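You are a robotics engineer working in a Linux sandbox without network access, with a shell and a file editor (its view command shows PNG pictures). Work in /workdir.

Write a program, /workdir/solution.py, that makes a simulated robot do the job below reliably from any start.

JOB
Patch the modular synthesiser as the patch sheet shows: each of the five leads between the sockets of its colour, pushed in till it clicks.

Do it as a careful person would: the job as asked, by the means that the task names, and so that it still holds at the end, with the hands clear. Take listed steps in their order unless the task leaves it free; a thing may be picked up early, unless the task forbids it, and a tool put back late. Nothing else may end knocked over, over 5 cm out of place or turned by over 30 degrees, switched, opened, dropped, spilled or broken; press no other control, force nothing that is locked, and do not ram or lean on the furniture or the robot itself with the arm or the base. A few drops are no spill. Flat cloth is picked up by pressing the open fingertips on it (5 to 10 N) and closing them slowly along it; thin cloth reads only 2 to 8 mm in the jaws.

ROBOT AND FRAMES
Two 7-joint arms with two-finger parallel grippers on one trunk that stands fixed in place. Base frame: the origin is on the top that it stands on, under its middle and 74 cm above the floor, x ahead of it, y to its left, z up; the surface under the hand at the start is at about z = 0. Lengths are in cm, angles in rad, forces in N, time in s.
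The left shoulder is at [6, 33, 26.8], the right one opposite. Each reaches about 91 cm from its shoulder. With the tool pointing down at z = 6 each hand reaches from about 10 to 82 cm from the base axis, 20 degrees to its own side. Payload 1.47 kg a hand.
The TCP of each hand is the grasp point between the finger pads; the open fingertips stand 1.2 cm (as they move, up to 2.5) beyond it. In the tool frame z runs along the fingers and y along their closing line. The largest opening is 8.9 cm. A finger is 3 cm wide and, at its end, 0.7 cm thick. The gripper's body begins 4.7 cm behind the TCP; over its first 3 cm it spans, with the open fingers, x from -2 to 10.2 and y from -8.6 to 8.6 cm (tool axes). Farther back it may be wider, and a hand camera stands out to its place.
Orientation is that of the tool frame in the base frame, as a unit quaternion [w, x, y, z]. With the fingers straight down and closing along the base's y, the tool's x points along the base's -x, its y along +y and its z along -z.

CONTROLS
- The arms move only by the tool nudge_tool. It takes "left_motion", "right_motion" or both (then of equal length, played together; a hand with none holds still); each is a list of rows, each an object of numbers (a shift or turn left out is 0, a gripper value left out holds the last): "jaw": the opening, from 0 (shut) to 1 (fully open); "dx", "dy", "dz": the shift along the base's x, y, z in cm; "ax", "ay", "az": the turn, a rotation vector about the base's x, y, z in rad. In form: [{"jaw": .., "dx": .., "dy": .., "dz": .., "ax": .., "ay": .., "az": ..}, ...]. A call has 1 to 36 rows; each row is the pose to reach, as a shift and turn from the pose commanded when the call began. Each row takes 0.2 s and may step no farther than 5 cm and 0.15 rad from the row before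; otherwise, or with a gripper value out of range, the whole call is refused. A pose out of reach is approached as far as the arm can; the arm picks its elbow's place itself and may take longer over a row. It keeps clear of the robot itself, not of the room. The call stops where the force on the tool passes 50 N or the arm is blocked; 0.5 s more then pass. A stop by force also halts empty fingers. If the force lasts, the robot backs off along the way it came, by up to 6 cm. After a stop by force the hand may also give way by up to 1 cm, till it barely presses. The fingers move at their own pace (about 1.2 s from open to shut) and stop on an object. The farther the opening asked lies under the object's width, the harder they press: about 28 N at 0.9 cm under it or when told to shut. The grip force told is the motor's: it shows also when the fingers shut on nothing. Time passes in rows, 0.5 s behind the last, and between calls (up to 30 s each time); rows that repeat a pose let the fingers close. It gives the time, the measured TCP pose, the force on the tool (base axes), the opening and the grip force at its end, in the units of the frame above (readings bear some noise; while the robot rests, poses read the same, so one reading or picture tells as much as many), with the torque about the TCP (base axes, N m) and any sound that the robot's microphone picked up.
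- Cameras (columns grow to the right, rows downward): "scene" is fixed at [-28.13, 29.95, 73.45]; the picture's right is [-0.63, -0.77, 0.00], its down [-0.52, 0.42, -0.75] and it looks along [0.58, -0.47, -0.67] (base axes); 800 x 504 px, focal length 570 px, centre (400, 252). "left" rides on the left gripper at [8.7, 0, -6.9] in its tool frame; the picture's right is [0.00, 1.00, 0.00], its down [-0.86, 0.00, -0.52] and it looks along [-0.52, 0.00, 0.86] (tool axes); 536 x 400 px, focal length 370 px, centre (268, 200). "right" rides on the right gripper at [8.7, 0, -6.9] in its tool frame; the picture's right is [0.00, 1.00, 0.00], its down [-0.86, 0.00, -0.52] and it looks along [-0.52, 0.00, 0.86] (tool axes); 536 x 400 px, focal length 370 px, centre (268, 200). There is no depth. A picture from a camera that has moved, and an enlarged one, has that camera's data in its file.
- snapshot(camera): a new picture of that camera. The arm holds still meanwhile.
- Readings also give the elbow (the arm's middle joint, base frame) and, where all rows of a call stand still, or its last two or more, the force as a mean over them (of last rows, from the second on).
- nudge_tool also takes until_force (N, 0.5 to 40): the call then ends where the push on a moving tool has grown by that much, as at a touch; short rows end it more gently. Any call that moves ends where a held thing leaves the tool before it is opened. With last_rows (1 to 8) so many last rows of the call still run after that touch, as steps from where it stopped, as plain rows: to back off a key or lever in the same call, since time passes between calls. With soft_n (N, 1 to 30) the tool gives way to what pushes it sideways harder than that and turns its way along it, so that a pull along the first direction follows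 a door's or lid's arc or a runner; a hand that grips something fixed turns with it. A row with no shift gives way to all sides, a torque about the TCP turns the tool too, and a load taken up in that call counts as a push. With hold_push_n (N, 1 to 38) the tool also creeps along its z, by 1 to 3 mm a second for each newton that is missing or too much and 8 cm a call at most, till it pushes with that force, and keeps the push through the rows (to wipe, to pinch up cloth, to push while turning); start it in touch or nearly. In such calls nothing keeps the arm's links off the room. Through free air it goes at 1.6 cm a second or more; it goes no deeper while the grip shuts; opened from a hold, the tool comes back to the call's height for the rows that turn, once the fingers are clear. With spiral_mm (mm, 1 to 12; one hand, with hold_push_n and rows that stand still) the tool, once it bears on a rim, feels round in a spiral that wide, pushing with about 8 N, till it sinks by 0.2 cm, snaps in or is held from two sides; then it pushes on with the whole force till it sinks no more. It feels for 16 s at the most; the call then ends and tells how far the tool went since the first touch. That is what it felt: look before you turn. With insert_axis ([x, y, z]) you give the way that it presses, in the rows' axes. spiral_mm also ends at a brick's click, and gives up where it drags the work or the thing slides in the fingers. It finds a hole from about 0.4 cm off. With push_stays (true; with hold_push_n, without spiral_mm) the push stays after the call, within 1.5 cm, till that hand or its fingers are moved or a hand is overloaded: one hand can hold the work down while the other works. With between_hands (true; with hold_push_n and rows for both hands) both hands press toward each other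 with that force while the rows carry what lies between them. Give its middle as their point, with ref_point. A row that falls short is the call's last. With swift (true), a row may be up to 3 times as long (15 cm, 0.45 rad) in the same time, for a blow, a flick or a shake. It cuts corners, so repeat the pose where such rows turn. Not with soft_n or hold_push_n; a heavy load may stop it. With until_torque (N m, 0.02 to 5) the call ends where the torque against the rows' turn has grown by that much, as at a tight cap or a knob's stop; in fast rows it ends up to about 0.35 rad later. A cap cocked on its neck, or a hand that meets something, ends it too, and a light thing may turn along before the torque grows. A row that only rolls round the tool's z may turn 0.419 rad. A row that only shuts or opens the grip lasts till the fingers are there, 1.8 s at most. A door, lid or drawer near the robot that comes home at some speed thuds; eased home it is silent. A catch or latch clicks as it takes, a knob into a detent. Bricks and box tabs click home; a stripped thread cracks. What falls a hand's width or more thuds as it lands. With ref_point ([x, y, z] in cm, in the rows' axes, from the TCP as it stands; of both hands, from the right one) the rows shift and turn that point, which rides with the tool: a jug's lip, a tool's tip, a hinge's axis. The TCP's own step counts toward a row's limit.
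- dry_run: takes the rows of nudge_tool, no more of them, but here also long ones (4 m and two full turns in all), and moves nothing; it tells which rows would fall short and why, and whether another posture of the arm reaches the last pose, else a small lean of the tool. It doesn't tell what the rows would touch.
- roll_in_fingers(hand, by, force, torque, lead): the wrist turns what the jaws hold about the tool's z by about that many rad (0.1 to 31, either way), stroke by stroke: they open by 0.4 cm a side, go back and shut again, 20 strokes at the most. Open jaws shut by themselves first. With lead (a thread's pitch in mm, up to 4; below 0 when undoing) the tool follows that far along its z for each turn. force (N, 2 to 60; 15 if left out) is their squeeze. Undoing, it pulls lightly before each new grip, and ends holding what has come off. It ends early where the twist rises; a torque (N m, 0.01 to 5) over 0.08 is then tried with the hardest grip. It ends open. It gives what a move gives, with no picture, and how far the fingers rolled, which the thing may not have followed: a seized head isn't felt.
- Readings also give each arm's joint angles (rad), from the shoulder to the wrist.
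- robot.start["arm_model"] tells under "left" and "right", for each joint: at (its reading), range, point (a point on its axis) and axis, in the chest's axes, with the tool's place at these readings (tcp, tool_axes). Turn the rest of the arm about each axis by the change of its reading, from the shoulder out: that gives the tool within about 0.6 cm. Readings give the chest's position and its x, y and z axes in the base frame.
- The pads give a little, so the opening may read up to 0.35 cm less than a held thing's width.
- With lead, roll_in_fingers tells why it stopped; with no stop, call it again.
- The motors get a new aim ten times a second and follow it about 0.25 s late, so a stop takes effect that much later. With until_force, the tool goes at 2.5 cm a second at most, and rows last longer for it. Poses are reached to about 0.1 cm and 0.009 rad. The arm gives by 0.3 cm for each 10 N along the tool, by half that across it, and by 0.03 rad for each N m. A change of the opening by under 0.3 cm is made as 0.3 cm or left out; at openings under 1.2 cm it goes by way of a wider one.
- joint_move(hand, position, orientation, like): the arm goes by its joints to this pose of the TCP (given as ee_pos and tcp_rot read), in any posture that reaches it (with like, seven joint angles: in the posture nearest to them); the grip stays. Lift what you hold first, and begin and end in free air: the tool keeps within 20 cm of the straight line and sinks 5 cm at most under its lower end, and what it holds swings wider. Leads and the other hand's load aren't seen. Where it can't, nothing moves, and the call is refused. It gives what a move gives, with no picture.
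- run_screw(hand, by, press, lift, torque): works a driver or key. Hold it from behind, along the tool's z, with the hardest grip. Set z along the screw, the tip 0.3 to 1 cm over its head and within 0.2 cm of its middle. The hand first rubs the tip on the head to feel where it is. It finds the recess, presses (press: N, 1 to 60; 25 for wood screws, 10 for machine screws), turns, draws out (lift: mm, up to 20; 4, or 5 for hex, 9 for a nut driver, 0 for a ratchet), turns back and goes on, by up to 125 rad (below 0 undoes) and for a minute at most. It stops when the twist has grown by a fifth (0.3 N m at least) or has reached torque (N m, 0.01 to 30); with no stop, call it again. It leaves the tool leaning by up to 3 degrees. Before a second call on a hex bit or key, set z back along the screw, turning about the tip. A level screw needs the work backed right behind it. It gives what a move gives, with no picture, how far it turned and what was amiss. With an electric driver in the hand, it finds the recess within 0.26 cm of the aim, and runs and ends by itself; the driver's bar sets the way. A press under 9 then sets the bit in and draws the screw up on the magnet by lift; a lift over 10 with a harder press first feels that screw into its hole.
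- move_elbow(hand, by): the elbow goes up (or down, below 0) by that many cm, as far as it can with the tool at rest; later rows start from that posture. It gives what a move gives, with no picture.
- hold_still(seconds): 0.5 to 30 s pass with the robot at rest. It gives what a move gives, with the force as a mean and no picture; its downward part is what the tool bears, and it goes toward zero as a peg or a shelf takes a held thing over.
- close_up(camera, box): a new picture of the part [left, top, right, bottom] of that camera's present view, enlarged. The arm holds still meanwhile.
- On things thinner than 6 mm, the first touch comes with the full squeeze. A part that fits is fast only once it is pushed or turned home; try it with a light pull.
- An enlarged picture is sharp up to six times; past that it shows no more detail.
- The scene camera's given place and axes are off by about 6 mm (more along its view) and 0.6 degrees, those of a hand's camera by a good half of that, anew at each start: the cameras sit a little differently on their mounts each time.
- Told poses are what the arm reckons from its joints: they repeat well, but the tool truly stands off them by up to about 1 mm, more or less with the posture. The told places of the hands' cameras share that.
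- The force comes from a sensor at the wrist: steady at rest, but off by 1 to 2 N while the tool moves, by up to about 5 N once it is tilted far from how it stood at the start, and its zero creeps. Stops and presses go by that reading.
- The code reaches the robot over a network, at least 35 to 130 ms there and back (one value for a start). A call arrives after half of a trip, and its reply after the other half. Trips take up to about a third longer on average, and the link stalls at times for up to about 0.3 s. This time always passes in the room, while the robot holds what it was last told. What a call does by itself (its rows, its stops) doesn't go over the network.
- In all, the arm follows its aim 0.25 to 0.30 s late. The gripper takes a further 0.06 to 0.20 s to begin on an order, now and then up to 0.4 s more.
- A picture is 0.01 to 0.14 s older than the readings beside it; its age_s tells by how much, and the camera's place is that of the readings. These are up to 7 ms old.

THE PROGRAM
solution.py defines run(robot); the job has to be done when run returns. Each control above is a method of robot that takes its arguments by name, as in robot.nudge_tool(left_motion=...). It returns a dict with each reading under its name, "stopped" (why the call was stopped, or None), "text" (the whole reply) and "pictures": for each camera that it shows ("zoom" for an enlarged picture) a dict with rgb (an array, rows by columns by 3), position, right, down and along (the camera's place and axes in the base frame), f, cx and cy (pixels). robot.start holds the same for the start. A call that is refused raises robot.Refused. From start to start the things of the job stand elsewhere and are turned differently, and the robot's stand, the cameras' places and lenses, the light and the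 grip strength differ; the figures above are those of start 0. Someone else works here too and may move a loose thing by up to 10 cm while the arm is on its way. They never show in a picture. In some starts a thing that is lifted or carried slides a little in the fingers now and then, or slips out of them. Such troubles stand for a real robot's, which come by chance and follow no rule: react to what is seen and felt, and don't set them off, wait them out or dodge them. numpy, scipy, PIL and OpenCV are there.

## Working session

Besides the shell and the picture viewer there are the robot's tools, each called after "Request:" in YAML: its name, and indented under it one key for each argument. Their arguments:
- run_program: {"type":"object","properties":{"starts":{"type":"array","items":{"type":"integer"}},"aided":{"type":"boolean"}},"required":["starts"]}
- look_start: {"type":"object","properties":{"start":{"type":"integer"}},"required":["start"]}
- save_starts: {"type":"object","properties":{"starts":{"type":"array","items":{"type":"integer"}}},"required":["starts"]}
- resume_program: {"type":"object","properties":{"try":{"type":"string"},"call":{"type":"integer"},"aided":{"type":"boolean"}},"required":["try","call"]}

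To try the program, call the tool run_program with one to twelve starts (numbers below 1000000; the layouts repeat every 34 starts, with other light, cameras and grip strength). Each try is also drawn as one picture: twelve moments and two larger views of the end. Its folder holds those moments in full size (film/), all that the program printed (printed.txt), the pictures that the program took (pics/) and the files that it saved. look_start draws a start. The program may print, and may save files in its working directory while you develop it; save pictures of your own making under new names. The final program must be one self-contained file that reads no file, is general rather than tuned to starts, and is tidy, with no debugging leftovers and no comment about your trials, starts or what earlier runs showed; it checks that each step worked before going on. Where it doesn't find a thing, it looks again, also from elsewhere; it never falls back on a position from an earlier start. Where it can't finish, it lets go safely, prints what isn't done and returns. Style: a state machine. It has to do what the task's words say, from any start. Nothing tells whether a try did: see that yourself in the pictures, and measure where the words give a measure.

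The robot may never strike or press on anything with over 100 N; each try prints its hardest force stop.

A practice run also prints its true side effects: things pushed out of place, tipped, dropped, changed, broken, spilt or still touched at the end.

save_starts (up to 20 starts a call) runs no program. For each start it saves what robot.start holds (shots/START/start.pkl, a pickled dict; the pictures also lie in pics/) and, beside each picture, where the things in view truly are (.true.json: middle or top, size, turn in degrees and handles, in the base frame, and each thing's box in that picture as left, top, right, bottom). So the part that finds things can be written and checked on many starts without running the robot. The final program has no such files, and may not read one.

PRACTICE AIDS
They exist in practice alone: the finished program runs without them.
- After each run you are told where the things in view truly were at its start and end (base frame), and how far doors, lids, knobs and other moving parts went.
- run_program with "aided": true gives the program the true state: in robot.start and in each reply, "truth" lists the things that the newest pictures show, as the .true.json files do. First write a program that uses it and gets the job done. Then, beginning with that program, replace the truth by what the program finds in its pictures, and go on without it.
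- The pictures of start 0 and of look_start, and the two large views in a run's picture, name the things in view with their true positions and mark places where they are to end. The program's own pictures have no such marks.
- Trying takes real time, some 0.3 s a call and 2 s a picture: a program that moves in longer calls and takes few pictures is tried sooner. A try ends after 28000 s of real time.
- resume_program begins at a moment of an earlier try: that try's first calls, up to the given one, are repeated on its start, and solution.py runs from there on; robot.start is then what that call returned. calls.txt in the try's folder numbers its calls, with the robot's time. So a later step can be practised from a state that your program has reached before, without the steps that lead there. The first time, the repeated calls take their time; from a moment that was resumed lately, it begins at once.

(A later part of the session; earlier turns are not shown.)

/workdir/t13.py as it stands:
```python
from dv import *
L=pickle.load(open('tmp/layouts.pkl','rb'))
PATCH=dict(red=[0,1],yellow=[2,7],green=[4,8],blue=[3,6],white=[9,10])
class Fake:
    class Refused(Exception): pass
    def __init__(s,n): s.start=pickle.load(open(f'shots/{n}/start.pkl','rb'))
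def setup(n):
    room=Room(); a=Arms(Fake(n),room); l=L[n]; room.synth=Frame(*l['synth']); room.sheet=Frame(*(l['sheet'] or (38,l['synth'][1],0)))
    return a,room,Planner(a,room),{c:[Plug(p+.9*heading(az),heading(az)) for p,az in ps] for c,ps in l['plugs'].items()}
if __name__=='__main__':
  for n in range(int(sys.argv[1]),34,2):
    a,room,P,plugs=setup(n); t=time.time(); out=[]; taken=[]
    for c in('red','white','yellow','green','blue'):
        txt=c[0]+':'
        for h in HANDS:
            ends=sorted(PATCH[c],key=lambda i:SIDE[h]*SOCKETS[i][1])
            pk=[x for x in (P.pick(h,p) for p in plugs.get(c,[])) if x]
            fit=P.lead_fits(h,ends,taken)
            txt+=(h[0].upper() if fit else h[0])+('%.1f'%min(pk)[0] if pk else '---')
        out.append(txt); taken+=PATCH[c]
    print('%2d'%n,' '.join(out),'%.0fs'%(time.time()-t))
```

```bash
cd /workdir && cat src/b_motion.py; cat tr.sh seg.sh sc.py
```

```text
# ------------------------------------------------------------------- motion

SHEET_HALF, SHEET_DEPTH, SHEET_HEIGHT = 21.0, 10.6, 29.5
SHEET_LEAN = np.radians(15.0)
# Boxes round what stands on either side of the work place, reckoned from the sheet's middle in y.
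NEIGHBOURS = (((-20, -200, 0), (60, -57, 12)), ((27, -200, 0), (60, -56, 31)), ((-20, 58, 0), (60, 200, 3)))
NO_CORD = np.zeros((0, 3))
MAST = np.array([(0, 0, 2, 4.6), (0, 0, 6, 4.0)]
                + [(x, 0, 9.3, 3.0) for x in (5.2, 2, -2, -7)]
                + [(-0.27 * h, 0, 10 + h, 3.0) for h in range(4, 56, 5)]
                + [(-12, 0, 74, 9.0)])


def box_distance(points, low, high):
    beyond = np.maximum(np.asarray(low) - points, points - np.asarray(high))
    return np.linalg.norm(np.maximum(beyond, 0), axis=-1) + np.minimum(beyond.max(-1), 0)


def ball_distance(a, a_radii, b, b_radii):
    return (np.linalg.norm(a[:, None] - b[None], axis=-1) - a_radii[:, None] - b_radii).min()


def anywhere(place):
    return True


class Room:
    """What the arms have to keep clear of."""

    def __init__(self):
        self.synth = None
        self.sheet = None
        self.cord_height = 0.0
        self.cord = NO_CORD

    def hides(self, eye, point):
        """Whether something that stands on the table is in the way of a look at a point."""
        points = point + np.linspace(0, 1, 60)[:, None] ** 2 * (eye - point)
        shoulders = np.array([(6, 33), (6, -33), (0, 0)])
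        radii = np.where(points[:, 2:] < 3, [7.6, 7.6, 5.2], [5.5, 5.5, 3.5])
        hidden = (np.linalg.norm(points[:, None, :2] - shoulders, axis=-1) < radii).any(1)
        hidden &= points[:, 2] < 25
        hidden |= box_distance(self.synth.to_local(points), np.r_[-CASE_HALF, 0], np.r_[CASE_HALF, 5.1]) < 0
        if self.sheet is not None:
            hidden |= self.sheet_distance(points) <= 0
        return hidden.any()

    def sheet_distance(self, points):
        """The distance from the sheet and from the wall behind it."""
        if self.sheet is None:
            return np.minimum(box_distance(points, (35, -45, 0), (60, 35, 30)), 44 - points[:, 0])
        x, y, z = self.sheet.to_local(points).T
        face = z * np.sin(SHEET_LEAN) - x * np.cos(SHEET_LEAN)
        outside = np.maximum(np.c_[face, np.abs(y) - SHEET_HALF, z - SHEET_HEIGHT], 0)
        behind, aside, _ = (points - self.sheet.origin).T
        return np.minimum(np.linalg.norm(outside, axis=1), SHEET_DEPTH - 0.5 - 0.04 * np.abs(aside) - behind)

    def furniture_distance(self, points):
        """The distance from all that stands round the work place."""
        middle = self.sheet or self.synth
        boxes = [box_distance(points - middle.origin * (0, 1, 0), *box) for box in NEIGHBOURS if middle]
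        return np.min([self.sheet_distance(points)] + boxes, 0)

    def clearance(self, balls, working):
        """The least gap of one arm.  A working hand may come near its work."""
        points, radii = balls[MOVING], RADII[MOVING]
        gap = ball_distance(points, radii, MAST[:, :3], MAST[:, 3])
        gap = min(gap, (self.furniture_distance(points) - radii).min())
        if len(self.cord) and not working:
            gap = min(gap, ball_distance(points, radii, self.cord, 1.5))
        low = points[:, 2] - radii - (0.0 if working else 6.0)
        gap = min(gap, low[:-6].min() if working else low.min())
        if self.synth is not None:
            local = self.synth.to_local(points)
            top = PANEL_Z - 0.4 if working else max(KNOB_Z, self.cord_height)
            case = box_distance(local, np.r_[-CASE_HALF, 0], np.r_[CASE_HALF, top])
            knobs = box_distance(local, (3.6, -13.4, 0), (5.2, 13.4, KNOB_Z))
            gap = min(gap, (np.minimum(case, knobs) - radii).min())
        return gap


class Arms:
    """Both arms: readings, checked straight moves and routes through free air."""

    def __init__(self, robot, room):
        self.robot, self.room = robot, room
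        chest = np.array(robot.start["chest position"])
        self.chain = {h: Chain(robot.start["arm_model"][h], chest) for h in HANDS}
        self.pose = {h: np.array([0, 0, 0, 180.0, 0, 0]) for h in HANDS}
        self.q, self.width, self.force = {}, {}, {}
        self.random = np.random.default_rng(0)
        self.sounds = set()
        self.refused = {h: [] for h in HANDS}
        self._read(robot.start)
        self.home = {h: self.chain[h].posture(np.array([25, 50 * SIDE[h], 40, 45 * SIDE[h], 0, 0]), 0)
                     for h in HANDS}

    def _read(self, reply):
        for hand in HANDS:
            w, x, y, z = reply[hand + "_tcp_rot"]
            axes = Rotation.from_quat([x, y, z, w]).as_matrix()
            self.pose[hand] = np.r_[reply[hand + "_ee_pos"], angles_of(axes, self.pose[hand][3])]
            self.q[hand] = np.array(reply[hand + "_joint angles"], float)
            self.width[hand] = reply[hand + "_grip_width"]
            self.force[hand] = np.array(reply[hand + "_wrist_force"], float)

    def call(self, control, **arguments):
        try:
            reply = getattr(self.robot, control)(**arguments)
        except self.robot.Refused as refusal:
            raise Trouble(f"{control} was refused: {refusal}")
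        if "left_ee_pos" in reply:
            self._read(reply)
        self.sounds.update(re.findall(r"\w+", " ".join(re.findall(r"heard:(.*)", reply["text"]))))
        return reply

    # Foreseeing moves.

    def gap(self, q, working=False, openings=None, moving=HANDS):
        """The least gap of the moving arms to the room, themselves and the other arm."""
        openings = {**self.width, **(openings or {})}
        balls = {h: self.chain[h].balls(q[h], openings[h]) for h in q}
        gaps = []
        for hand, b in balls.items():
            if hand in moving:
                gaps.append(self.room.clearance(b, working))
                gaps.append(ball_distance(b[FOREHAND], RADII[FOREHAND], b[TRUNK], RADII[TRUNK]) - 1.2)
        if len(balls) == 2:
            keep = slice(0, -8) if working else slice(None)
            left, right = balls["left"], balls["right"]
            gaps.append(ball_distance(left[keep], RADII[keep], right, RADII))
            gaps.append(ball_distance(left, RADII, right[keep], RADII[keep]))
            gaps.append(ball_distance(left[ARM], RADII[ARM], right[ARM], RADII[ARM]) - 1.5)
            for a, b in ((left, right), (right, left)):  # the robot keeps this much from its upper arms
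                gaps.append(ball_distance(a[FOREHAND], RADII[FOREHAND], b[TRUNK], RADII[TRUNK]) - 6.4)
        return min(gaps)

    def shuns(self, hand, q):
        """Whether a posture lies near one to which the arm has refused to go."""
        return any(np.abs(q - posture).max() < 0.15 for posture in self.refused[hand])

    def trace(self, steps, q, openings=None, margin=0.1):
        """The joint angles after straight moves near the work, or None where they would not do."""
        q = dict(q)
        for goals in steps:
            starts = {h: self.pose_of(h, q[h], goals[h][3]) for h in goals}
            least = min(margin, self.gap(q, True, openings, goals) - 0.1)
            slack = {h: min(0.03, self.chain[h].slack(q[h]) - 0.01) for h in goals}
            count = max(row_count(starts[h], goals[h], 4.0, 10.0) for h in goals)
            for i in range(1, count + 1):
                for hand in goals:
                    before = q[hand]
                    q[hand] = self.chain[hand].solve(starts[hand] + (goals[hand] - starts[hand]) * i / count, before)
                    if q[hand] is None or self.chain[hand].slack(q[hand]) < slack[hand] \
                            or np.abs(q[hand] - before).max() > 0.7:
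                        return None
                if self.gap(q, True, openings, goals) < least:
                    return None
        return q

    def pose_of(self, hand, q, near):
        tcp, axes = self.chain[hand].forward(q)[:2]
        return np.r_[tcp, angles_of(axes, near)]

    def can_follow(self, hand, poses, jaw=None):
        """Whether a hand can go straight through some poses from where it is."""
        return self.trace([{hand: pose} for pose in poses], self.q, {hand: jaw or self.width[hand]}) is not None

    def stances(self, hand, pose, others, then=(), jaw=None):
        """Postures for a pose from which the moves `then` are possible too, with those they end in."""
        openings = {hand: jaw or self.width[hand]}
        for swivel in (0, 0.7, -0.7):
            q = {**others, hand: self.chain[hand].posture(pose, swivel)}
            if q[hand] is not None and self.gap(q, True, openings, [hand]) > 1.0 and not self.shuns(hand, q[hand]):
                last = self.trace([{hand: p} for p in then], q, openings, 0.25)
                if last:
                    yield q[hand], last[hand]

    def swings(self, hand, start, goal, margin, within):
        """Whether one arm can go from one posture straight to another through free air."""
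        count = int(np.ceil((np.abs(goal - start) * (16, 16, 12, 12, 7, 7, 3)).max())) + 1
        shares = np.arange(1, count + 1) / count
        for share in np.r_[shares[2::3], shares[::3], shares[1::3]]:
            q = start + (goal - start) * share
            if self.shuns(hand, q) or not within(self.chain[hand].forward(q)[0]) \
                    or self.gap({**self.q, hand: q}, moving=[hand]) < margin:
                return False
        return True

    def route(self, hand, goal, within):
        """Postures that lead an arm to a posture, its tool keeping to places that `within` allows, or None."""
        start = self.q[hand]
        margin = min([1.5] + [self.gap({**self.q, hand: q}, moving=[hand]) - 0.4 for q in (start, goal)])
        if self.swings(hand, start, goal, margin, within):
            return [goal]
        trees = [[start]], [[goal]]
        for attempt in range(90):
            share = self.random.uniform(-0.1, 1.1, 7) if attempt > 1 else np.full(7, attempt)
            via = start + (goal - start) * share
            via[1:6] = (-0.8, 0, 2.0, 0, 1.85) + self.random.normal(0, min(0.3, 0.03 * attempt), 5)
            if attempt % 3 == 2:
                via[0] += self.random.normal(0, 0.6)
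            if self.chain[hand].slack(via) < 0.1 or self.gap({**self.q, hand: via}, moving=[hand]) < 1.5:
                continue
            ways = []
            for tree in trees:
                near = sorted(tree, key=lambda way: np.abs(way[-1] - via)[:6].sum() + len(way))[:3]
                ways.append(next((w + [via] for w in near if self.swings(hand, w[-1], via, margin, within)), None))
                if ways[-1]:
                    tree.append(ways[-1])
            if all(ways):
                return ways[0][1:] + ways[1][-2::-1]
        return None

    # Moving.

    def travel(self, hand, goal, then=(), jaw=None, within=anywhere):
        """Bring a hand through free air to a pose from which the moves `then` are possible.

        Tells whether there was a way.
        """
        return any(self.swing(hand, q, within) for q, _ in self.stances(hand, goal, self.q, then, jaw))

    def swing(self, hand, goal, within=anywhere):
        """Bring an arm through free air to a posture.  Tells whether there was a way."""
        for _ in range(3):
            way = None if self.shuns(hand, goal) else self.route(hand, goal, within)
            if way is None or all(self.swing_straight(hand, via) for via in way):
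                return way is not None
        return False

    def swing_straight(self, hand, goal):
        """Turn the joints to a posture.  Tells whether the arm agreed to."""
        start = self.q[hand]
        count = int(np.ceil(np.abs(goal - start)[:6].max() / 1.0))
        for i in range(1, count + 1):
            q = start + (goal - start) * i / count
            tcp, axes = self.chain[hand].forward(q)[:2]
            x, y, z, w = Rotation.from_matrix(axes).as_quat()
            try:
                reply = self.call("joint_move", hand=hand, position=tcp.tolist(),
                                  orientation=[w, x, y, z], like=q.tolist())
            except Trouble:
                self.refused[hand] += [p for p in (q, (q + self.q[hand]) / 2)
                                       if min(np.abs(p - safe).max() for safe in (self.q[hand], self.home[hand])) > 0.2]
                return False
            if reply["stopped"]:
                raise Trouble(reply["stopped"])
        return True

    def move(self, goals, jaw=None, step=4.0, rest=0, attempts=2, **options):
        """Move in a straight line.  Tells whether a touch that was felt for ended it."""
        goals = {h: np.r_[g[:3], self.pose[h][3] + wrap(g[3] - self.pose[h][3]), g[4:]]
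                 for h, g in goals.items()}
        starts = {h: self.pose[h].copy() for h in goals}
        count = max(row_count(starts[h], goals[h], step, 7.5) for h in goals)
        shares = list(np.arange(1, count + 1) / count) + [1.0] * rest
        for first in range(0, len(shares), 36):
            part = shares[first:first + 36]
            motion = {h + "_motion": self.rows(h, [starts[h] + (goals[h] - starts[h]) * s
                                                   for s in part], jaw) for h in goals}
            reply = self.call("nudge_tool", **motion, **options)
            if reply["stopped"]:
                if "until_force" in options and "left the tool" not in reply["stopped"]:
                    return True
                raise Trouble(reply["stopped"])
        for hand, goal in goals.items():
            if attempts and (np.linalg.norm(self.pose[hand][:3] - goal[:3]) > 0.5
                             or np.abs(wrap(self.pose[hand][3:] - goal[3:])).max() > 3):
                if attempts == 1:
                    raise Trouble(f"the {hand} hand fell short")
                return self.move(goals, jaw, step, rest, attempts - 1, **options)
        return False

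    def rows(self, hand, poses, jaw=None):
        here = self.pose[hand]
        back = axes_of(here).T
        rows = []
        for pose in poses:
            values = np.r_[pose[:3] - here[:3], rotvec_of(axes_of(pose) @ back)]
            rows.append(dict(zip(("dx", "dy", "dz", "ax", "ay", "az"), map(float, values))))
            if jaw is not None:
                rows[-1]["jaw"] = float(jaw / OPENING)
        return rows

    def grip(self, hand, opening):
        """Set the fingers and tell how far apart they came to rest."""
        self.call("nudge_tool", **{hand + "_motion": [{"jaw": float(min(1, opening / OPENING))}] * 3})
        return self.width[hand]

    def feel_for_hole(self, hand, width):
        """Press down gently and feel round, so many mm wide, till the tool sinks."""
        self.call("nudge_tool", **{hand + "_motion": [{}] * 5}, hold_push_n=10, spiral_mm=width, insert_axis=[0, 0, -1])

    def nudge(self, shifts, step=1.0):
        """Shift hands from where they were told to be, however a load bends them."""
        count = max(int(np.ceil(np.linalg.norm(shift) / step)) for shift in shifts.values())
        reply = self.call("nudge_tool", **{
            hand + "_motion": [dict(zip(("dx", "dy", "dz"), map(float, shift * share)))
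                               for share in np.linspace(0, 1, max(1, count) + 1)[1:]]
            for hand, shift in shifts.items()})
        if reply["stopped"]:
            raise Trouble(reply["stopped"])

    def press(self, hand, zero, force, travel):
        """Push down in small steps till it clicks home, giving way to what pushes the tool sideways.

        `zero` is the force read without a load.  It ends at a force, or after so much travel.
        """
        start, bent, pushing = self.pose[hand][:3], np.zeros(3), 0
        for _ in range(24):
            load = self.force[hand] - zero
            home = "snap" in self.sounds and pushing and load[2] > max(pushing, 16)
            if home or load[2] > force or start[2] - self.pose[hand][2] > travel:
                break
            step = np.r_[np.clip(0.012 * load[:2], -0.1, 0.1), -0.16 if load[2] < 15 else -0.1]
            pushing = "snap" in self.sounds and load[2] + 1.5
            self.nudge({hand: step})
            bent += step
        self.nudge({hand: self.pose[hand][:3] - start - bent})

    def carry(self, shift):
        """Lift what both hands hold a little, and set it down again aside."""
        lift = 1.6 * UP
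        way = np.r_[np.linspace(0 * UP, lift, 5)[1:], np.linspace(lift, lift + shift, 9), [lift + shift],
                    shift + np.outer((0.7, 0.45, 0.25, 0.1, -0.05), lift)]
        rows = [dict(zip(("dx", "dy", "dz"), map(float, point))) for point in way]
        reply = self.call("nudge_tool", left_motion=rows, right_motion=rows)
        if reply["stopped"]:
            raise Trouble(reply["stopped"])

    def at_home(self, hand):
        return np.abs(self.q[hand] - self.home[hand]).max() < 0.12

    def go_home(self, hand):
        if not self.at_home(hand) and not self.swing(hand, self.home[hand]):
            raise Trouble(f"the {hand} hand has no way back")

    def leave(self, hand, poses):
        """Go through poses that lead away from the work, as far as the arm gets."""
        for pose in poses:
            here = self.pose[hand]
            reachable = (here + (pose - here) * share for share in (1, 0.7, 0.4, 0.2))
            goal = next((p for p in reachable if self.can_follow(hand, [p])), None)
            if goal is not None:
                self.move({hand: goal}, step=1.5, attempts=0)


def row_count(start, goal, step, angle):
    change = goal - start
    spin = np.hypot(change[3], change[4]) + abs(change[5])
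    return max(1, int(np.ceil(max(np.linalg.norm(change[:3]) / step, spin / angle))))
# usage: tr.sh runprefix -> troubles per run
for d in runs/$1*; do echo "== $(basename $d): $(grep '^END' $d/log.txt | sed 's/{.*}//' | cut -c1-24) $(grep -c . $d/log.txt)"; awk '/^[A-Z]/{n=$2; c=$5" "$6} /^!!/{sub(/^!! /,""); print "  "n" "substr(c,1,12)" "substr($0,1,80)}' $d/log.txt; done
# usage: seg.sh run from to : log lines for states whose call number lies in from..to
awk -v a=$2 -v b=$3 '/^[A-Z]/{n=substr($2,2)+0} n>=a && n<=b' runs/$1/log.txt | grep -v "^CHOOSE" | sed "s/stopped in row [0-9]* (\w* hand): //; s/the force on the tool changed by as much as[^[]*/TOUCH /; s/it sank and bears again[^[]*/SANK /; s/the force on the tool passed its limit/LIMIT/; s/\[\] \[(//; s/ real=[0-9]*//" | cut -c1-${4:-130}
# usage: sc.py run:call ... -> montage of the scene pictures taken at (or just after) those log call numbers, or views 'run:vN'
from dv import *
ims=[]
for a in sys.argv[1:]:
    r,n=a.split(':'); D=glob.glob('runs/%s_start%s'%tuple(r.split('s')))[0]
    if n[0]=='v':
        f=min(glob.glob(D+'/v[0-9]*'),key=lambda f:abs(int(os.path.basename(f)[1:4])-int(n[1:]))); im=cv2.resize(bgr(load(f)),(536,400)); lab=os.path.basename(f)
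    else:
        fs=sorted(glob.glob(D+'/pics/*_scene.png'),key=lambda f:int(os.path.basename(f).split('_')[0]))[1:]
        st=[(l.split()[0],int(l.split()[1][1:])) for l in open(D+'/log.txt') if l[0].isupper() and l.split()[1][0]=='#']
        ends=[(b[1],a[0]) for a,b in zip(st,st[1:]+[('',9999)]) if a[0] not in('CHOOSE','SURVEY')][:len(fs)]
        k=min(range(len(ends)),key=lambda k:abs(ends[k][0]-int(n))); im=cv2.imread(fs[k])[50:450,130:666]; lab='after %s #%d'%ends[k][::-1]
    im=(255*(im/255.)**.75).astype(np.uint8); im=cv2.resize(im,(480,358),interpolation=cv2.INTER_AREA); cv2.putText(im,r+' '+lab,(4,16),0,.5,(255,0,255)); ims.append(im)
ims+=[ims[0]*0]*(-len(ims)%3 if len(ims)>3 else 0)
cv2.imwrite('tmp/a.png',np.vstack([np.hstack(ims[i:i+3]) for i in range(0,len(ims),3)]))
```

```bash
cd /workdir && bash tr.sh 035 | cut -c1-110 | head -90; cat t61.py; cat t70.py
```

```text
== 035_start100: END 6  1508.7 2685.17781 179
  #209 yellow right PICK: the yellow lead is caught
  #338 red right PICK: the red lead is caught
  #369 red right FREE: stopped in row 19 (left hand): the held thing left the tool; the commanded
  #434 blue right PICK: there is no way to lift the lead
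  #672 yellow right PICK: the yellow lead is caught
  #727 yellow right PICK: the yellow lead is caught
  #793 red right PICK: the red lead is caught
== 035_start70:  228
  #163 white left TAKE: the white plug has turned in the fingers
  #339 yellow left CLEAR: the left hand fell short
  #366 yellow left FREE: stopped (right hand): the force on the tool passed its limit at 50 N (the 
  #389 yellow left FREE: stopped (right hand): the force on the tool passed its limit at 50 N (the 
  #620 blue left CLEAR: the left hand does not hold the blue plug
  #730 red right TAKE: the red plug has turned in the fingers
== 035_start72: END 8  1423.5 2501.51249 195
  #618 red left PUT_BACK: the red lead is caught
  #650 red left CHOOSE: the red lead is out of reach
  #670 red left CHOOSE: the red lead is out of reach
  #690 red left CHOOSE: the red lead is out of reach
  #710 red left CHOOSE: the red lead is out of reach
  #744 red right CLEAR: the red lead is caught
  #803 red left PUT_BACK: the red lead is caught
== 035_start76: END 10  1106.5 2404.8415 157
  #82 white left INSERT_FIRST: there is no way to the socket
  #86 white left INSERT_FIRST: there is no way to the socket
  #90 white left INSERT_FIRST: there is no way to the socket
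  #100 white left CATCH: the white plug does not hang in view
  #404 red right TAKE: the red plug has turned in the fingers
  #676 yellow left All five leads are patched.
== 035_start79: END 10  1177.8 2427.3005 162
  #184 yellow right PICK: the yellow lead is caught
  #683 green right All five leads are patched.
== 035_start80: END 8  1451.4 2786.49085 187
  #358 red right PICK: the red lead is caught
  #391 red right PICK: the red lead is caught
  #518 blue left TAKE: the blue plug has turned in the fingers
  #574 blue left The blue lead has come out.
  #623 red right CATCH: the left hand does not hold the red plug
  #728 blue right PICK: the right hand does not hold the blue plug
  #772 blue right CATCH: the blue plug does not hang in view
  #799 blue right CATCH: the blue plug does not hang in view
== 035_start84: END 10  1201.3 2541.0147 164
  #327 yellow right CHOOSE: the yellow lead is out of reach
  #717 blue left All five leads are patched.
== 035_start87: END 10  1183.2 2494.2562 143
  #331 yellow right TAKE: the yellow plug has turned in the fingers
  #626 blue right All five leads are patched.
== 035_start92: END 10  1106.3 2308.3151 146
  #658 blue right All five leads are patched.
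== 035_start93: END 10  1155.1 2441.8580 158
  #205 green right CATCH: the green plug hangs awry
  #278 green right TAKE: the green plug has turned in the fingers
  #678 yellow left All five leads are patched.
== 035_start95: END 10  934.3 2077.98954 131
  #306 yellow left TAKE: the yellow plug has turned in the fingers
  #580 blue left All five leads are patched.
== 035_start99: END 0  333.1 665.4370448 50
  #119 white left INSERT_FIRST: there is no way to the socket
  #123 white left INSERT_FIRST: there is no way to the socket
  #127 white left INSERT_FIRST: there is no way to the socket
  #151 white left INSERT_FIRST: there is no way to the socket
  #155 white left INSERT_FIRST: there is no way to the socket
  #159 white left INSERT_FIRST: there is no way to the socket
  #183 white left INSERT_FIRST: there is no way to the socket
from t13 import *
for n in range(34):
    F=Frame(*L[n]['synth'])
    for c,ps in L[n]['plugs'].items():
        if not ps: print(n,c,"no plugs in truth"); continue
        if len(ps)<2:
            p,az=ps[0]; line=F.to_local(p-np.outer(np.arange(0,19),heading(az)))
            d=box_distance(line,np.r_[-CASE_HALF,-9],np.r_[CASE_HALF,9]).min()
            if d<4.2: print(n,c,'one plug only; strand to case %.1f'%d,line[0].round(1),line[-1].round(1))
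            continue
        mid=(ps[0][0]+ps[1][0])/2; ax=unit(heading(ps[0][1])+heading(ps[1][1]))
        line=F.to_local(mid-np.outer(np.arange(0,16.5,.25),ax)); line[:,2]=0
        d=box_distance(line,np.r_[-CASE_HALF,-9],np.r_[CASE_HALF,9]).min()-2.1
        if d<0:
            feet=np.array([(x,y,0) for x in(-6.3,6.3) for y in(-13.7,13.7)]); D=np.linalg.norm(line[:,None]-feet,axis=-1).min(0)
            print(n,c,'under by %.1f'%-d,'feet',D.round(1),'from',line[0,:2].round(1),'to',line[-1,:2].round(1),'gap %.1f'%np.linalg.norm(ps[0][0]-ps[1][0]))
from t15 import *
for n in eval(sys.argv[1]):
    r=Kin(n); j=FakeJob(r); r.bind(j.arms); r.job=j; j.eyes=FakeEyes(j.arms,j.room); j.eyes.l=L[n]
    j.lying.update({c:[Plug(p+.9*heading(az),heading(az)) for p,az in ps] for c,ps in L[n]['plugs'].items()})
    j.survey(); t=time.time(); g=foot_gap(j.room.synth,j.loops()); out=''
    B=j.plan.berths(j.place,j.loops())
    for i,b in enumerate(B):
        p=j.plan.shifting(b,j.others())
        if p:
            out='berth %d/%d %s gap %.1f'%(i,len(B),(b-j.place).round(1),foot_gap(Frame(*b[:2],j.room.synth.yaw),j.loops()))+' '.join(' %s az%.0f t%.0f'%(h,v[1][0][3]-j.room.synth.yaw,v[1][0][4]) for h,v in p.items())
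            out+=str([j.arms.swing(h,v[0]) for h,v in p.items()]); break
    print(n,np.round(L[n]['synth'],1),'gap %.1f'%g,'SNAG' if g<SNAG_GAP else '',out or 'NONE of %d'%len(B),'%.0fs'%(time.time()-t),flush=True)
```

```bash
cd /workdir && ls runs/035_start100 | head -80 | tr '\n' ' '; python sc.py 035s100:40 035s100:70 035s100:100 035s100:205 035s100:215 035s100:335
```

```text
calls.txt film film.png job000.pk job049.pk job066.pk job077.pk job090.pk job094.pk job104.pk job120.pk job150.pk job165.pk job187.pk job192.pk job196.pk job209.pk job224.pk job233.pk job263.pk job280.pk job302.pk job317.pk job323.pk job338.pk job350.pk job356.pk job369.pk job382.pk job394.pk job401.pk job414.pk job434.pk job450.pk job459.pk job486.pk job497.pk job511.pk job539.pk job554.pk job581.pk job593.pk job609.pk job635.pk job650.pk job672.pk job691.pk job700.pk job727.pk job741.pk job751.pk job777.pk job793.pk log.txt pics printed.txt solution.py v011_survey_None.pkl v013_survey_None.pkl v015_survey_None.pkl v017_survey_None.pkl v019_survey_None.pkl v021_survey_None.pkl v023_survey_None.pkl v025_survey_None.pkl v028_survey_None.pkl v034_survey_None.pkl v036_survey_None.pkl v038_survey_None.pkl v040_survey_None.pkl v043_survey_None.pkl v045_survey_None.pkl v047_survey_None.pkl v070_search_None.pkl v072_search_None.pkl v074_search_None.pkl v080_clear_white.pkl v093_pick_white.pkl v097_pick_white.pkl v112_catch_white.pkl 
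```

View /workdir/tmp/a.png

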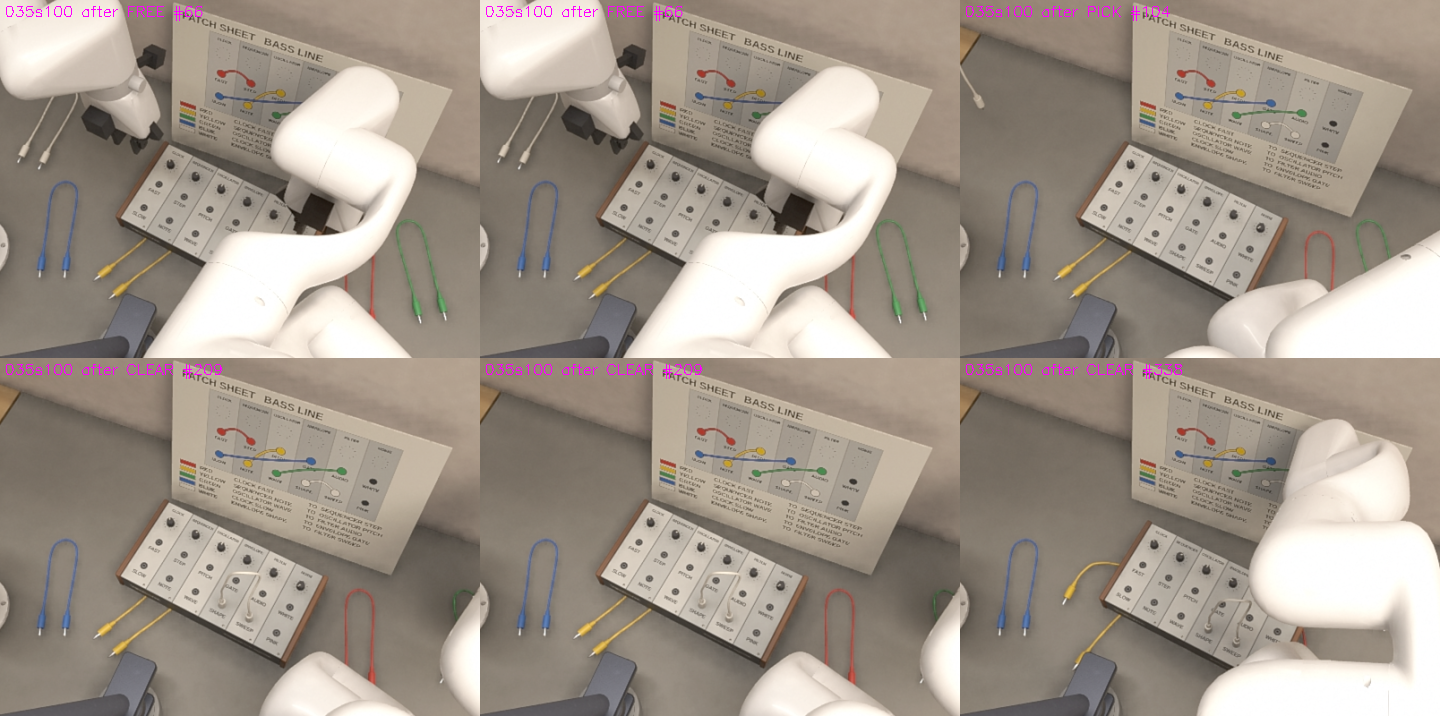

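```bash
cd /workdir && python t61.py
```

```text
2 red under by 4.6 feet [ 0.2 27.2  4.7 28. ] from [-14.7 -13.1] to [  1.6 -13.9] gap 4.2
3 red under by 2.6 feet [ 6.5 31.2  2.5 29.2] from [ -9.9 -22.9] to [  4.6 -15.5] gap 4.3
3 white no plugs in truth
4 red under by 4.3 feet [ 0.1 26.5  4.4 29.7] from [-13.1 -11.9] to [  2.6 -16.1] gap 4.2
9 green no plugs in truth
11 yellow under by 6.5 feet [26.   0.8 26.2  7.1] from [-14.9  19.1] to [-0.5 11.6] gap 4.2
12 red under by 6.5 feet [ 3.3 26.6  4.8 25.7] from [-11.  -21.4] to [  1.9 -11.6] gap 4.2
13 red under by 1.1 feet [11.9 33.2  4.  27.2] from [  1.8 -22.5] to [ 14.4 -12.3] gap 4.3
14 yellow no plugs in truth
17 yellow under by 6.0 feet [27.2  3.9 26.1  4.3] from [-10.7  21.9] to [ 2.3 12.1] gap 4.2
20 red no plugs in truth
24 green under by 4.5 feet [ 1.4 27.4  9.8 29. ] from [-17.4 -22. ] to [ -3.5 -13.6] gap 4.2
25 green under by 3.0 feet [ 2.6 29.4  6.5 29.5] from [-16.  -18.2] to [ -0.1 -15.1] gap 4.2
31 yellow under by 2.8 feet [32.1  6.7 28.7  2. ] from [-6.6 21. ] to [ 8.5 14.9] gap 4.2
32 yellow under by 7.6 feet [23.4  2.8 24.8 10. ] from [-17.9  14.9] to [-2.7  9.4] gap 4.2
33 green no plugs in truth
```

```bash
cd /workdir && bash seg.sh 035_start100 49 66 150 | head -30; bash seg.sh 035_start100 187 235 170 | head -50
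```

```text
FREE #49 t=88 None left 
   snag ['yellow'] 1.5
   #57 TOUCH 'left', [27.64, 5.93, 7.32], [-0.5, 0.0, 0.3], 2.6)] 
   #59 TOUCH 'right', [23.26, -24.81, 7.61], [0.0, 0.6, 0.3], 2.55)] 
   CARRY [0.  4.2 0. ] {'left': array([ 27.6,   5.8,   7.3, 353.5,  -0. ,   0.2]), 'right': array([  23.3,  -24.8,    7.6, -366.1,   12.9,    0.2])}
      (array([27.38, 10.17,  7.35]), array([-5.4,  1.9,  4.9])) (array([ 23.03, -20.51,   7.65]), array([-8.3,  3.4,  6. ]))
SEARCH #66 t=131 None left 
   [25.6  -5.13  0.  ] -6.427182830861877 set() {'red': [([18.0, -34.0],), ([17.0, -30.0],)], 'yellow': [([8.0, 7.0],), ([10.0, 11.0],)], 'green': [([
PICK #187 t=339 green right ['pin', (0, -8)]
   #191 refine_lying 0.89 [ 25.1  -44.67   0.6 ] [-0.88 -0.48  0.  ] err [-0.01 -0.14 -0.  ] tilt 90/90
PICK #192 t=355 green right ['pin', (0, -8)]
   #195 refine_lying 0.87 [ 25.14 -44.64   0.59] [-0.87 -0.49 -0.  ] err [ 0.02 -0.1  -0.  ] tilt 90/90
CLEAR #196 t=366 green right ['barrel', (0, -25)]
   #199 refine_lying 0.89 [ 23.15 -40.94   0.62] [-0.88 -0.48  0.02] err [ 0.04 -0.11 -0.  ] tilt 91/90
PICK #209 t=399 yellow right ['pin', (0, 0)]
   #216 refine_lying 1.07 [10.07 10.6   0.6 ] [-0.9   0.44 -0.03] err [ 0.07 -0.    0.02] tilt 89/90
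   #222 TOUCH 'right', [11.11, 11.42, 14.78], [0.0, -0.4, -0.3], 0.36)] 
!! PICK: the yellow lead is caught
RECOVER #224 t=434 yellow right 
SEARCH #233 t=447 yellow right 
   [25.66 -5.35  0.  ] -6.135313031373199 set() {'red': [([18.0, -34.0],), ([17.0, -30.0],)], 'yellow': [([9.0, 9.0],), ([7.0, 6.0],)], 'green': [([25.0, -50.0],), ([24.0
```

```bash
cd /workdir && ls runs/035_start100 | grep '^v' | tr '\n' ' ' | sed 's/.pkl//g' | cut -c1-1800; python sc.py 035s100:v198 035s100:v202 035s100:224 035s100:v228 035s100:v230 035s100:233
```

```text
v011_survey_None v013_survey_None v015_survey_None v017_survey_None v019_survey_None v021_survey_None v023_survey_None v025_survey_None v028_survey_None v034_survey_None v036_survey_None v038_survey_None v040_survey_None v043_survey_None v045_survey_None v047_survey_None v070_search_None v072_search_None v074_search_None v080_clear_white v093_pick_white v097_pick_white v112_catch_white v114_catch_white v116_catch_white v123_insert_first_white v127_insert_first_white v133_insert_first_white v146_insert_first_white v155_take_white v157_take_white v168_insert_second_white v172_insert_second_white v184_insert_second_white v191_pick_green v195_pick_green v199_clear_green v216_pick_yellow v237_search_yellow v239_search_yellow v242_search_yellow v244_search_yellow v249_search_yellow v252_search_yellow v258_search_yellow v260_search_yellow v285_search_yellow v287_search_yellow v290_search_yellow v292_search_yellow v297_search_yellow v299_search_yellow v307_clear_yellow v320_pick_yellow v322_pick_yellow v328_clear_red v341_pick_red v342_pick_red v360_search_red v362_search_red v365_search_red v367_search_red v398_search_red v404_clear_red v424_clear_blue v443_pick_blue v463_search_blue v465_search_blue v468_search_blue v472_search_blue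 v475_search_blue v481_search_blue v483_search_blue v490_pick_blue v503_catch_blue v505_catch_blue v507_catch_blue v514_insert_first_blue v518_insert_first_blue v522_insert_first_blue v535_insert_first_blue v544_take_blue v546_take_blue v557_insert_second_blue v561_insert_second_blue v565_insert_second_blue v578_insert_second_blue v586_pick_green v601_catch_green v603_catch_green v605_catch_green v612_insert_first_green v616_insert_first_green v620_insert_first_green v631_insert_first_green v640_take_green v642_take_green v653_insert_second_green v
```

```bash
cd /workdir && grep -n "^[0-9]* *.*" runs/035_start100/calls.txt | sed -n 214,228p | cut -c1-420; python sc.py 035s100:v070 035s100:v216 035s100:224 035s100:v237 035s100:v239 035s100:v307
```

```text
214:214 412.0 s joint_move
215:215 413.4 s joint_move
216:216 413.5 s close_up
217:217 415.8 s nudge_tool
218:218 418.2 s nudge_tool
219:219 420.4 s nudge_tool
220:220 422.2 s nudge_tool
221:221 425.1 s nudge_tool
222:222 428.9 s nudge_tool
223:223 434.1 s nudge_tool
224:224 434.2 s snapshot
225:225 435.9 s hold_still
226:226 437.8 s nudge_tool
227:227 439.2 s nudge_tool
228:228 440.8 s joint_move
```

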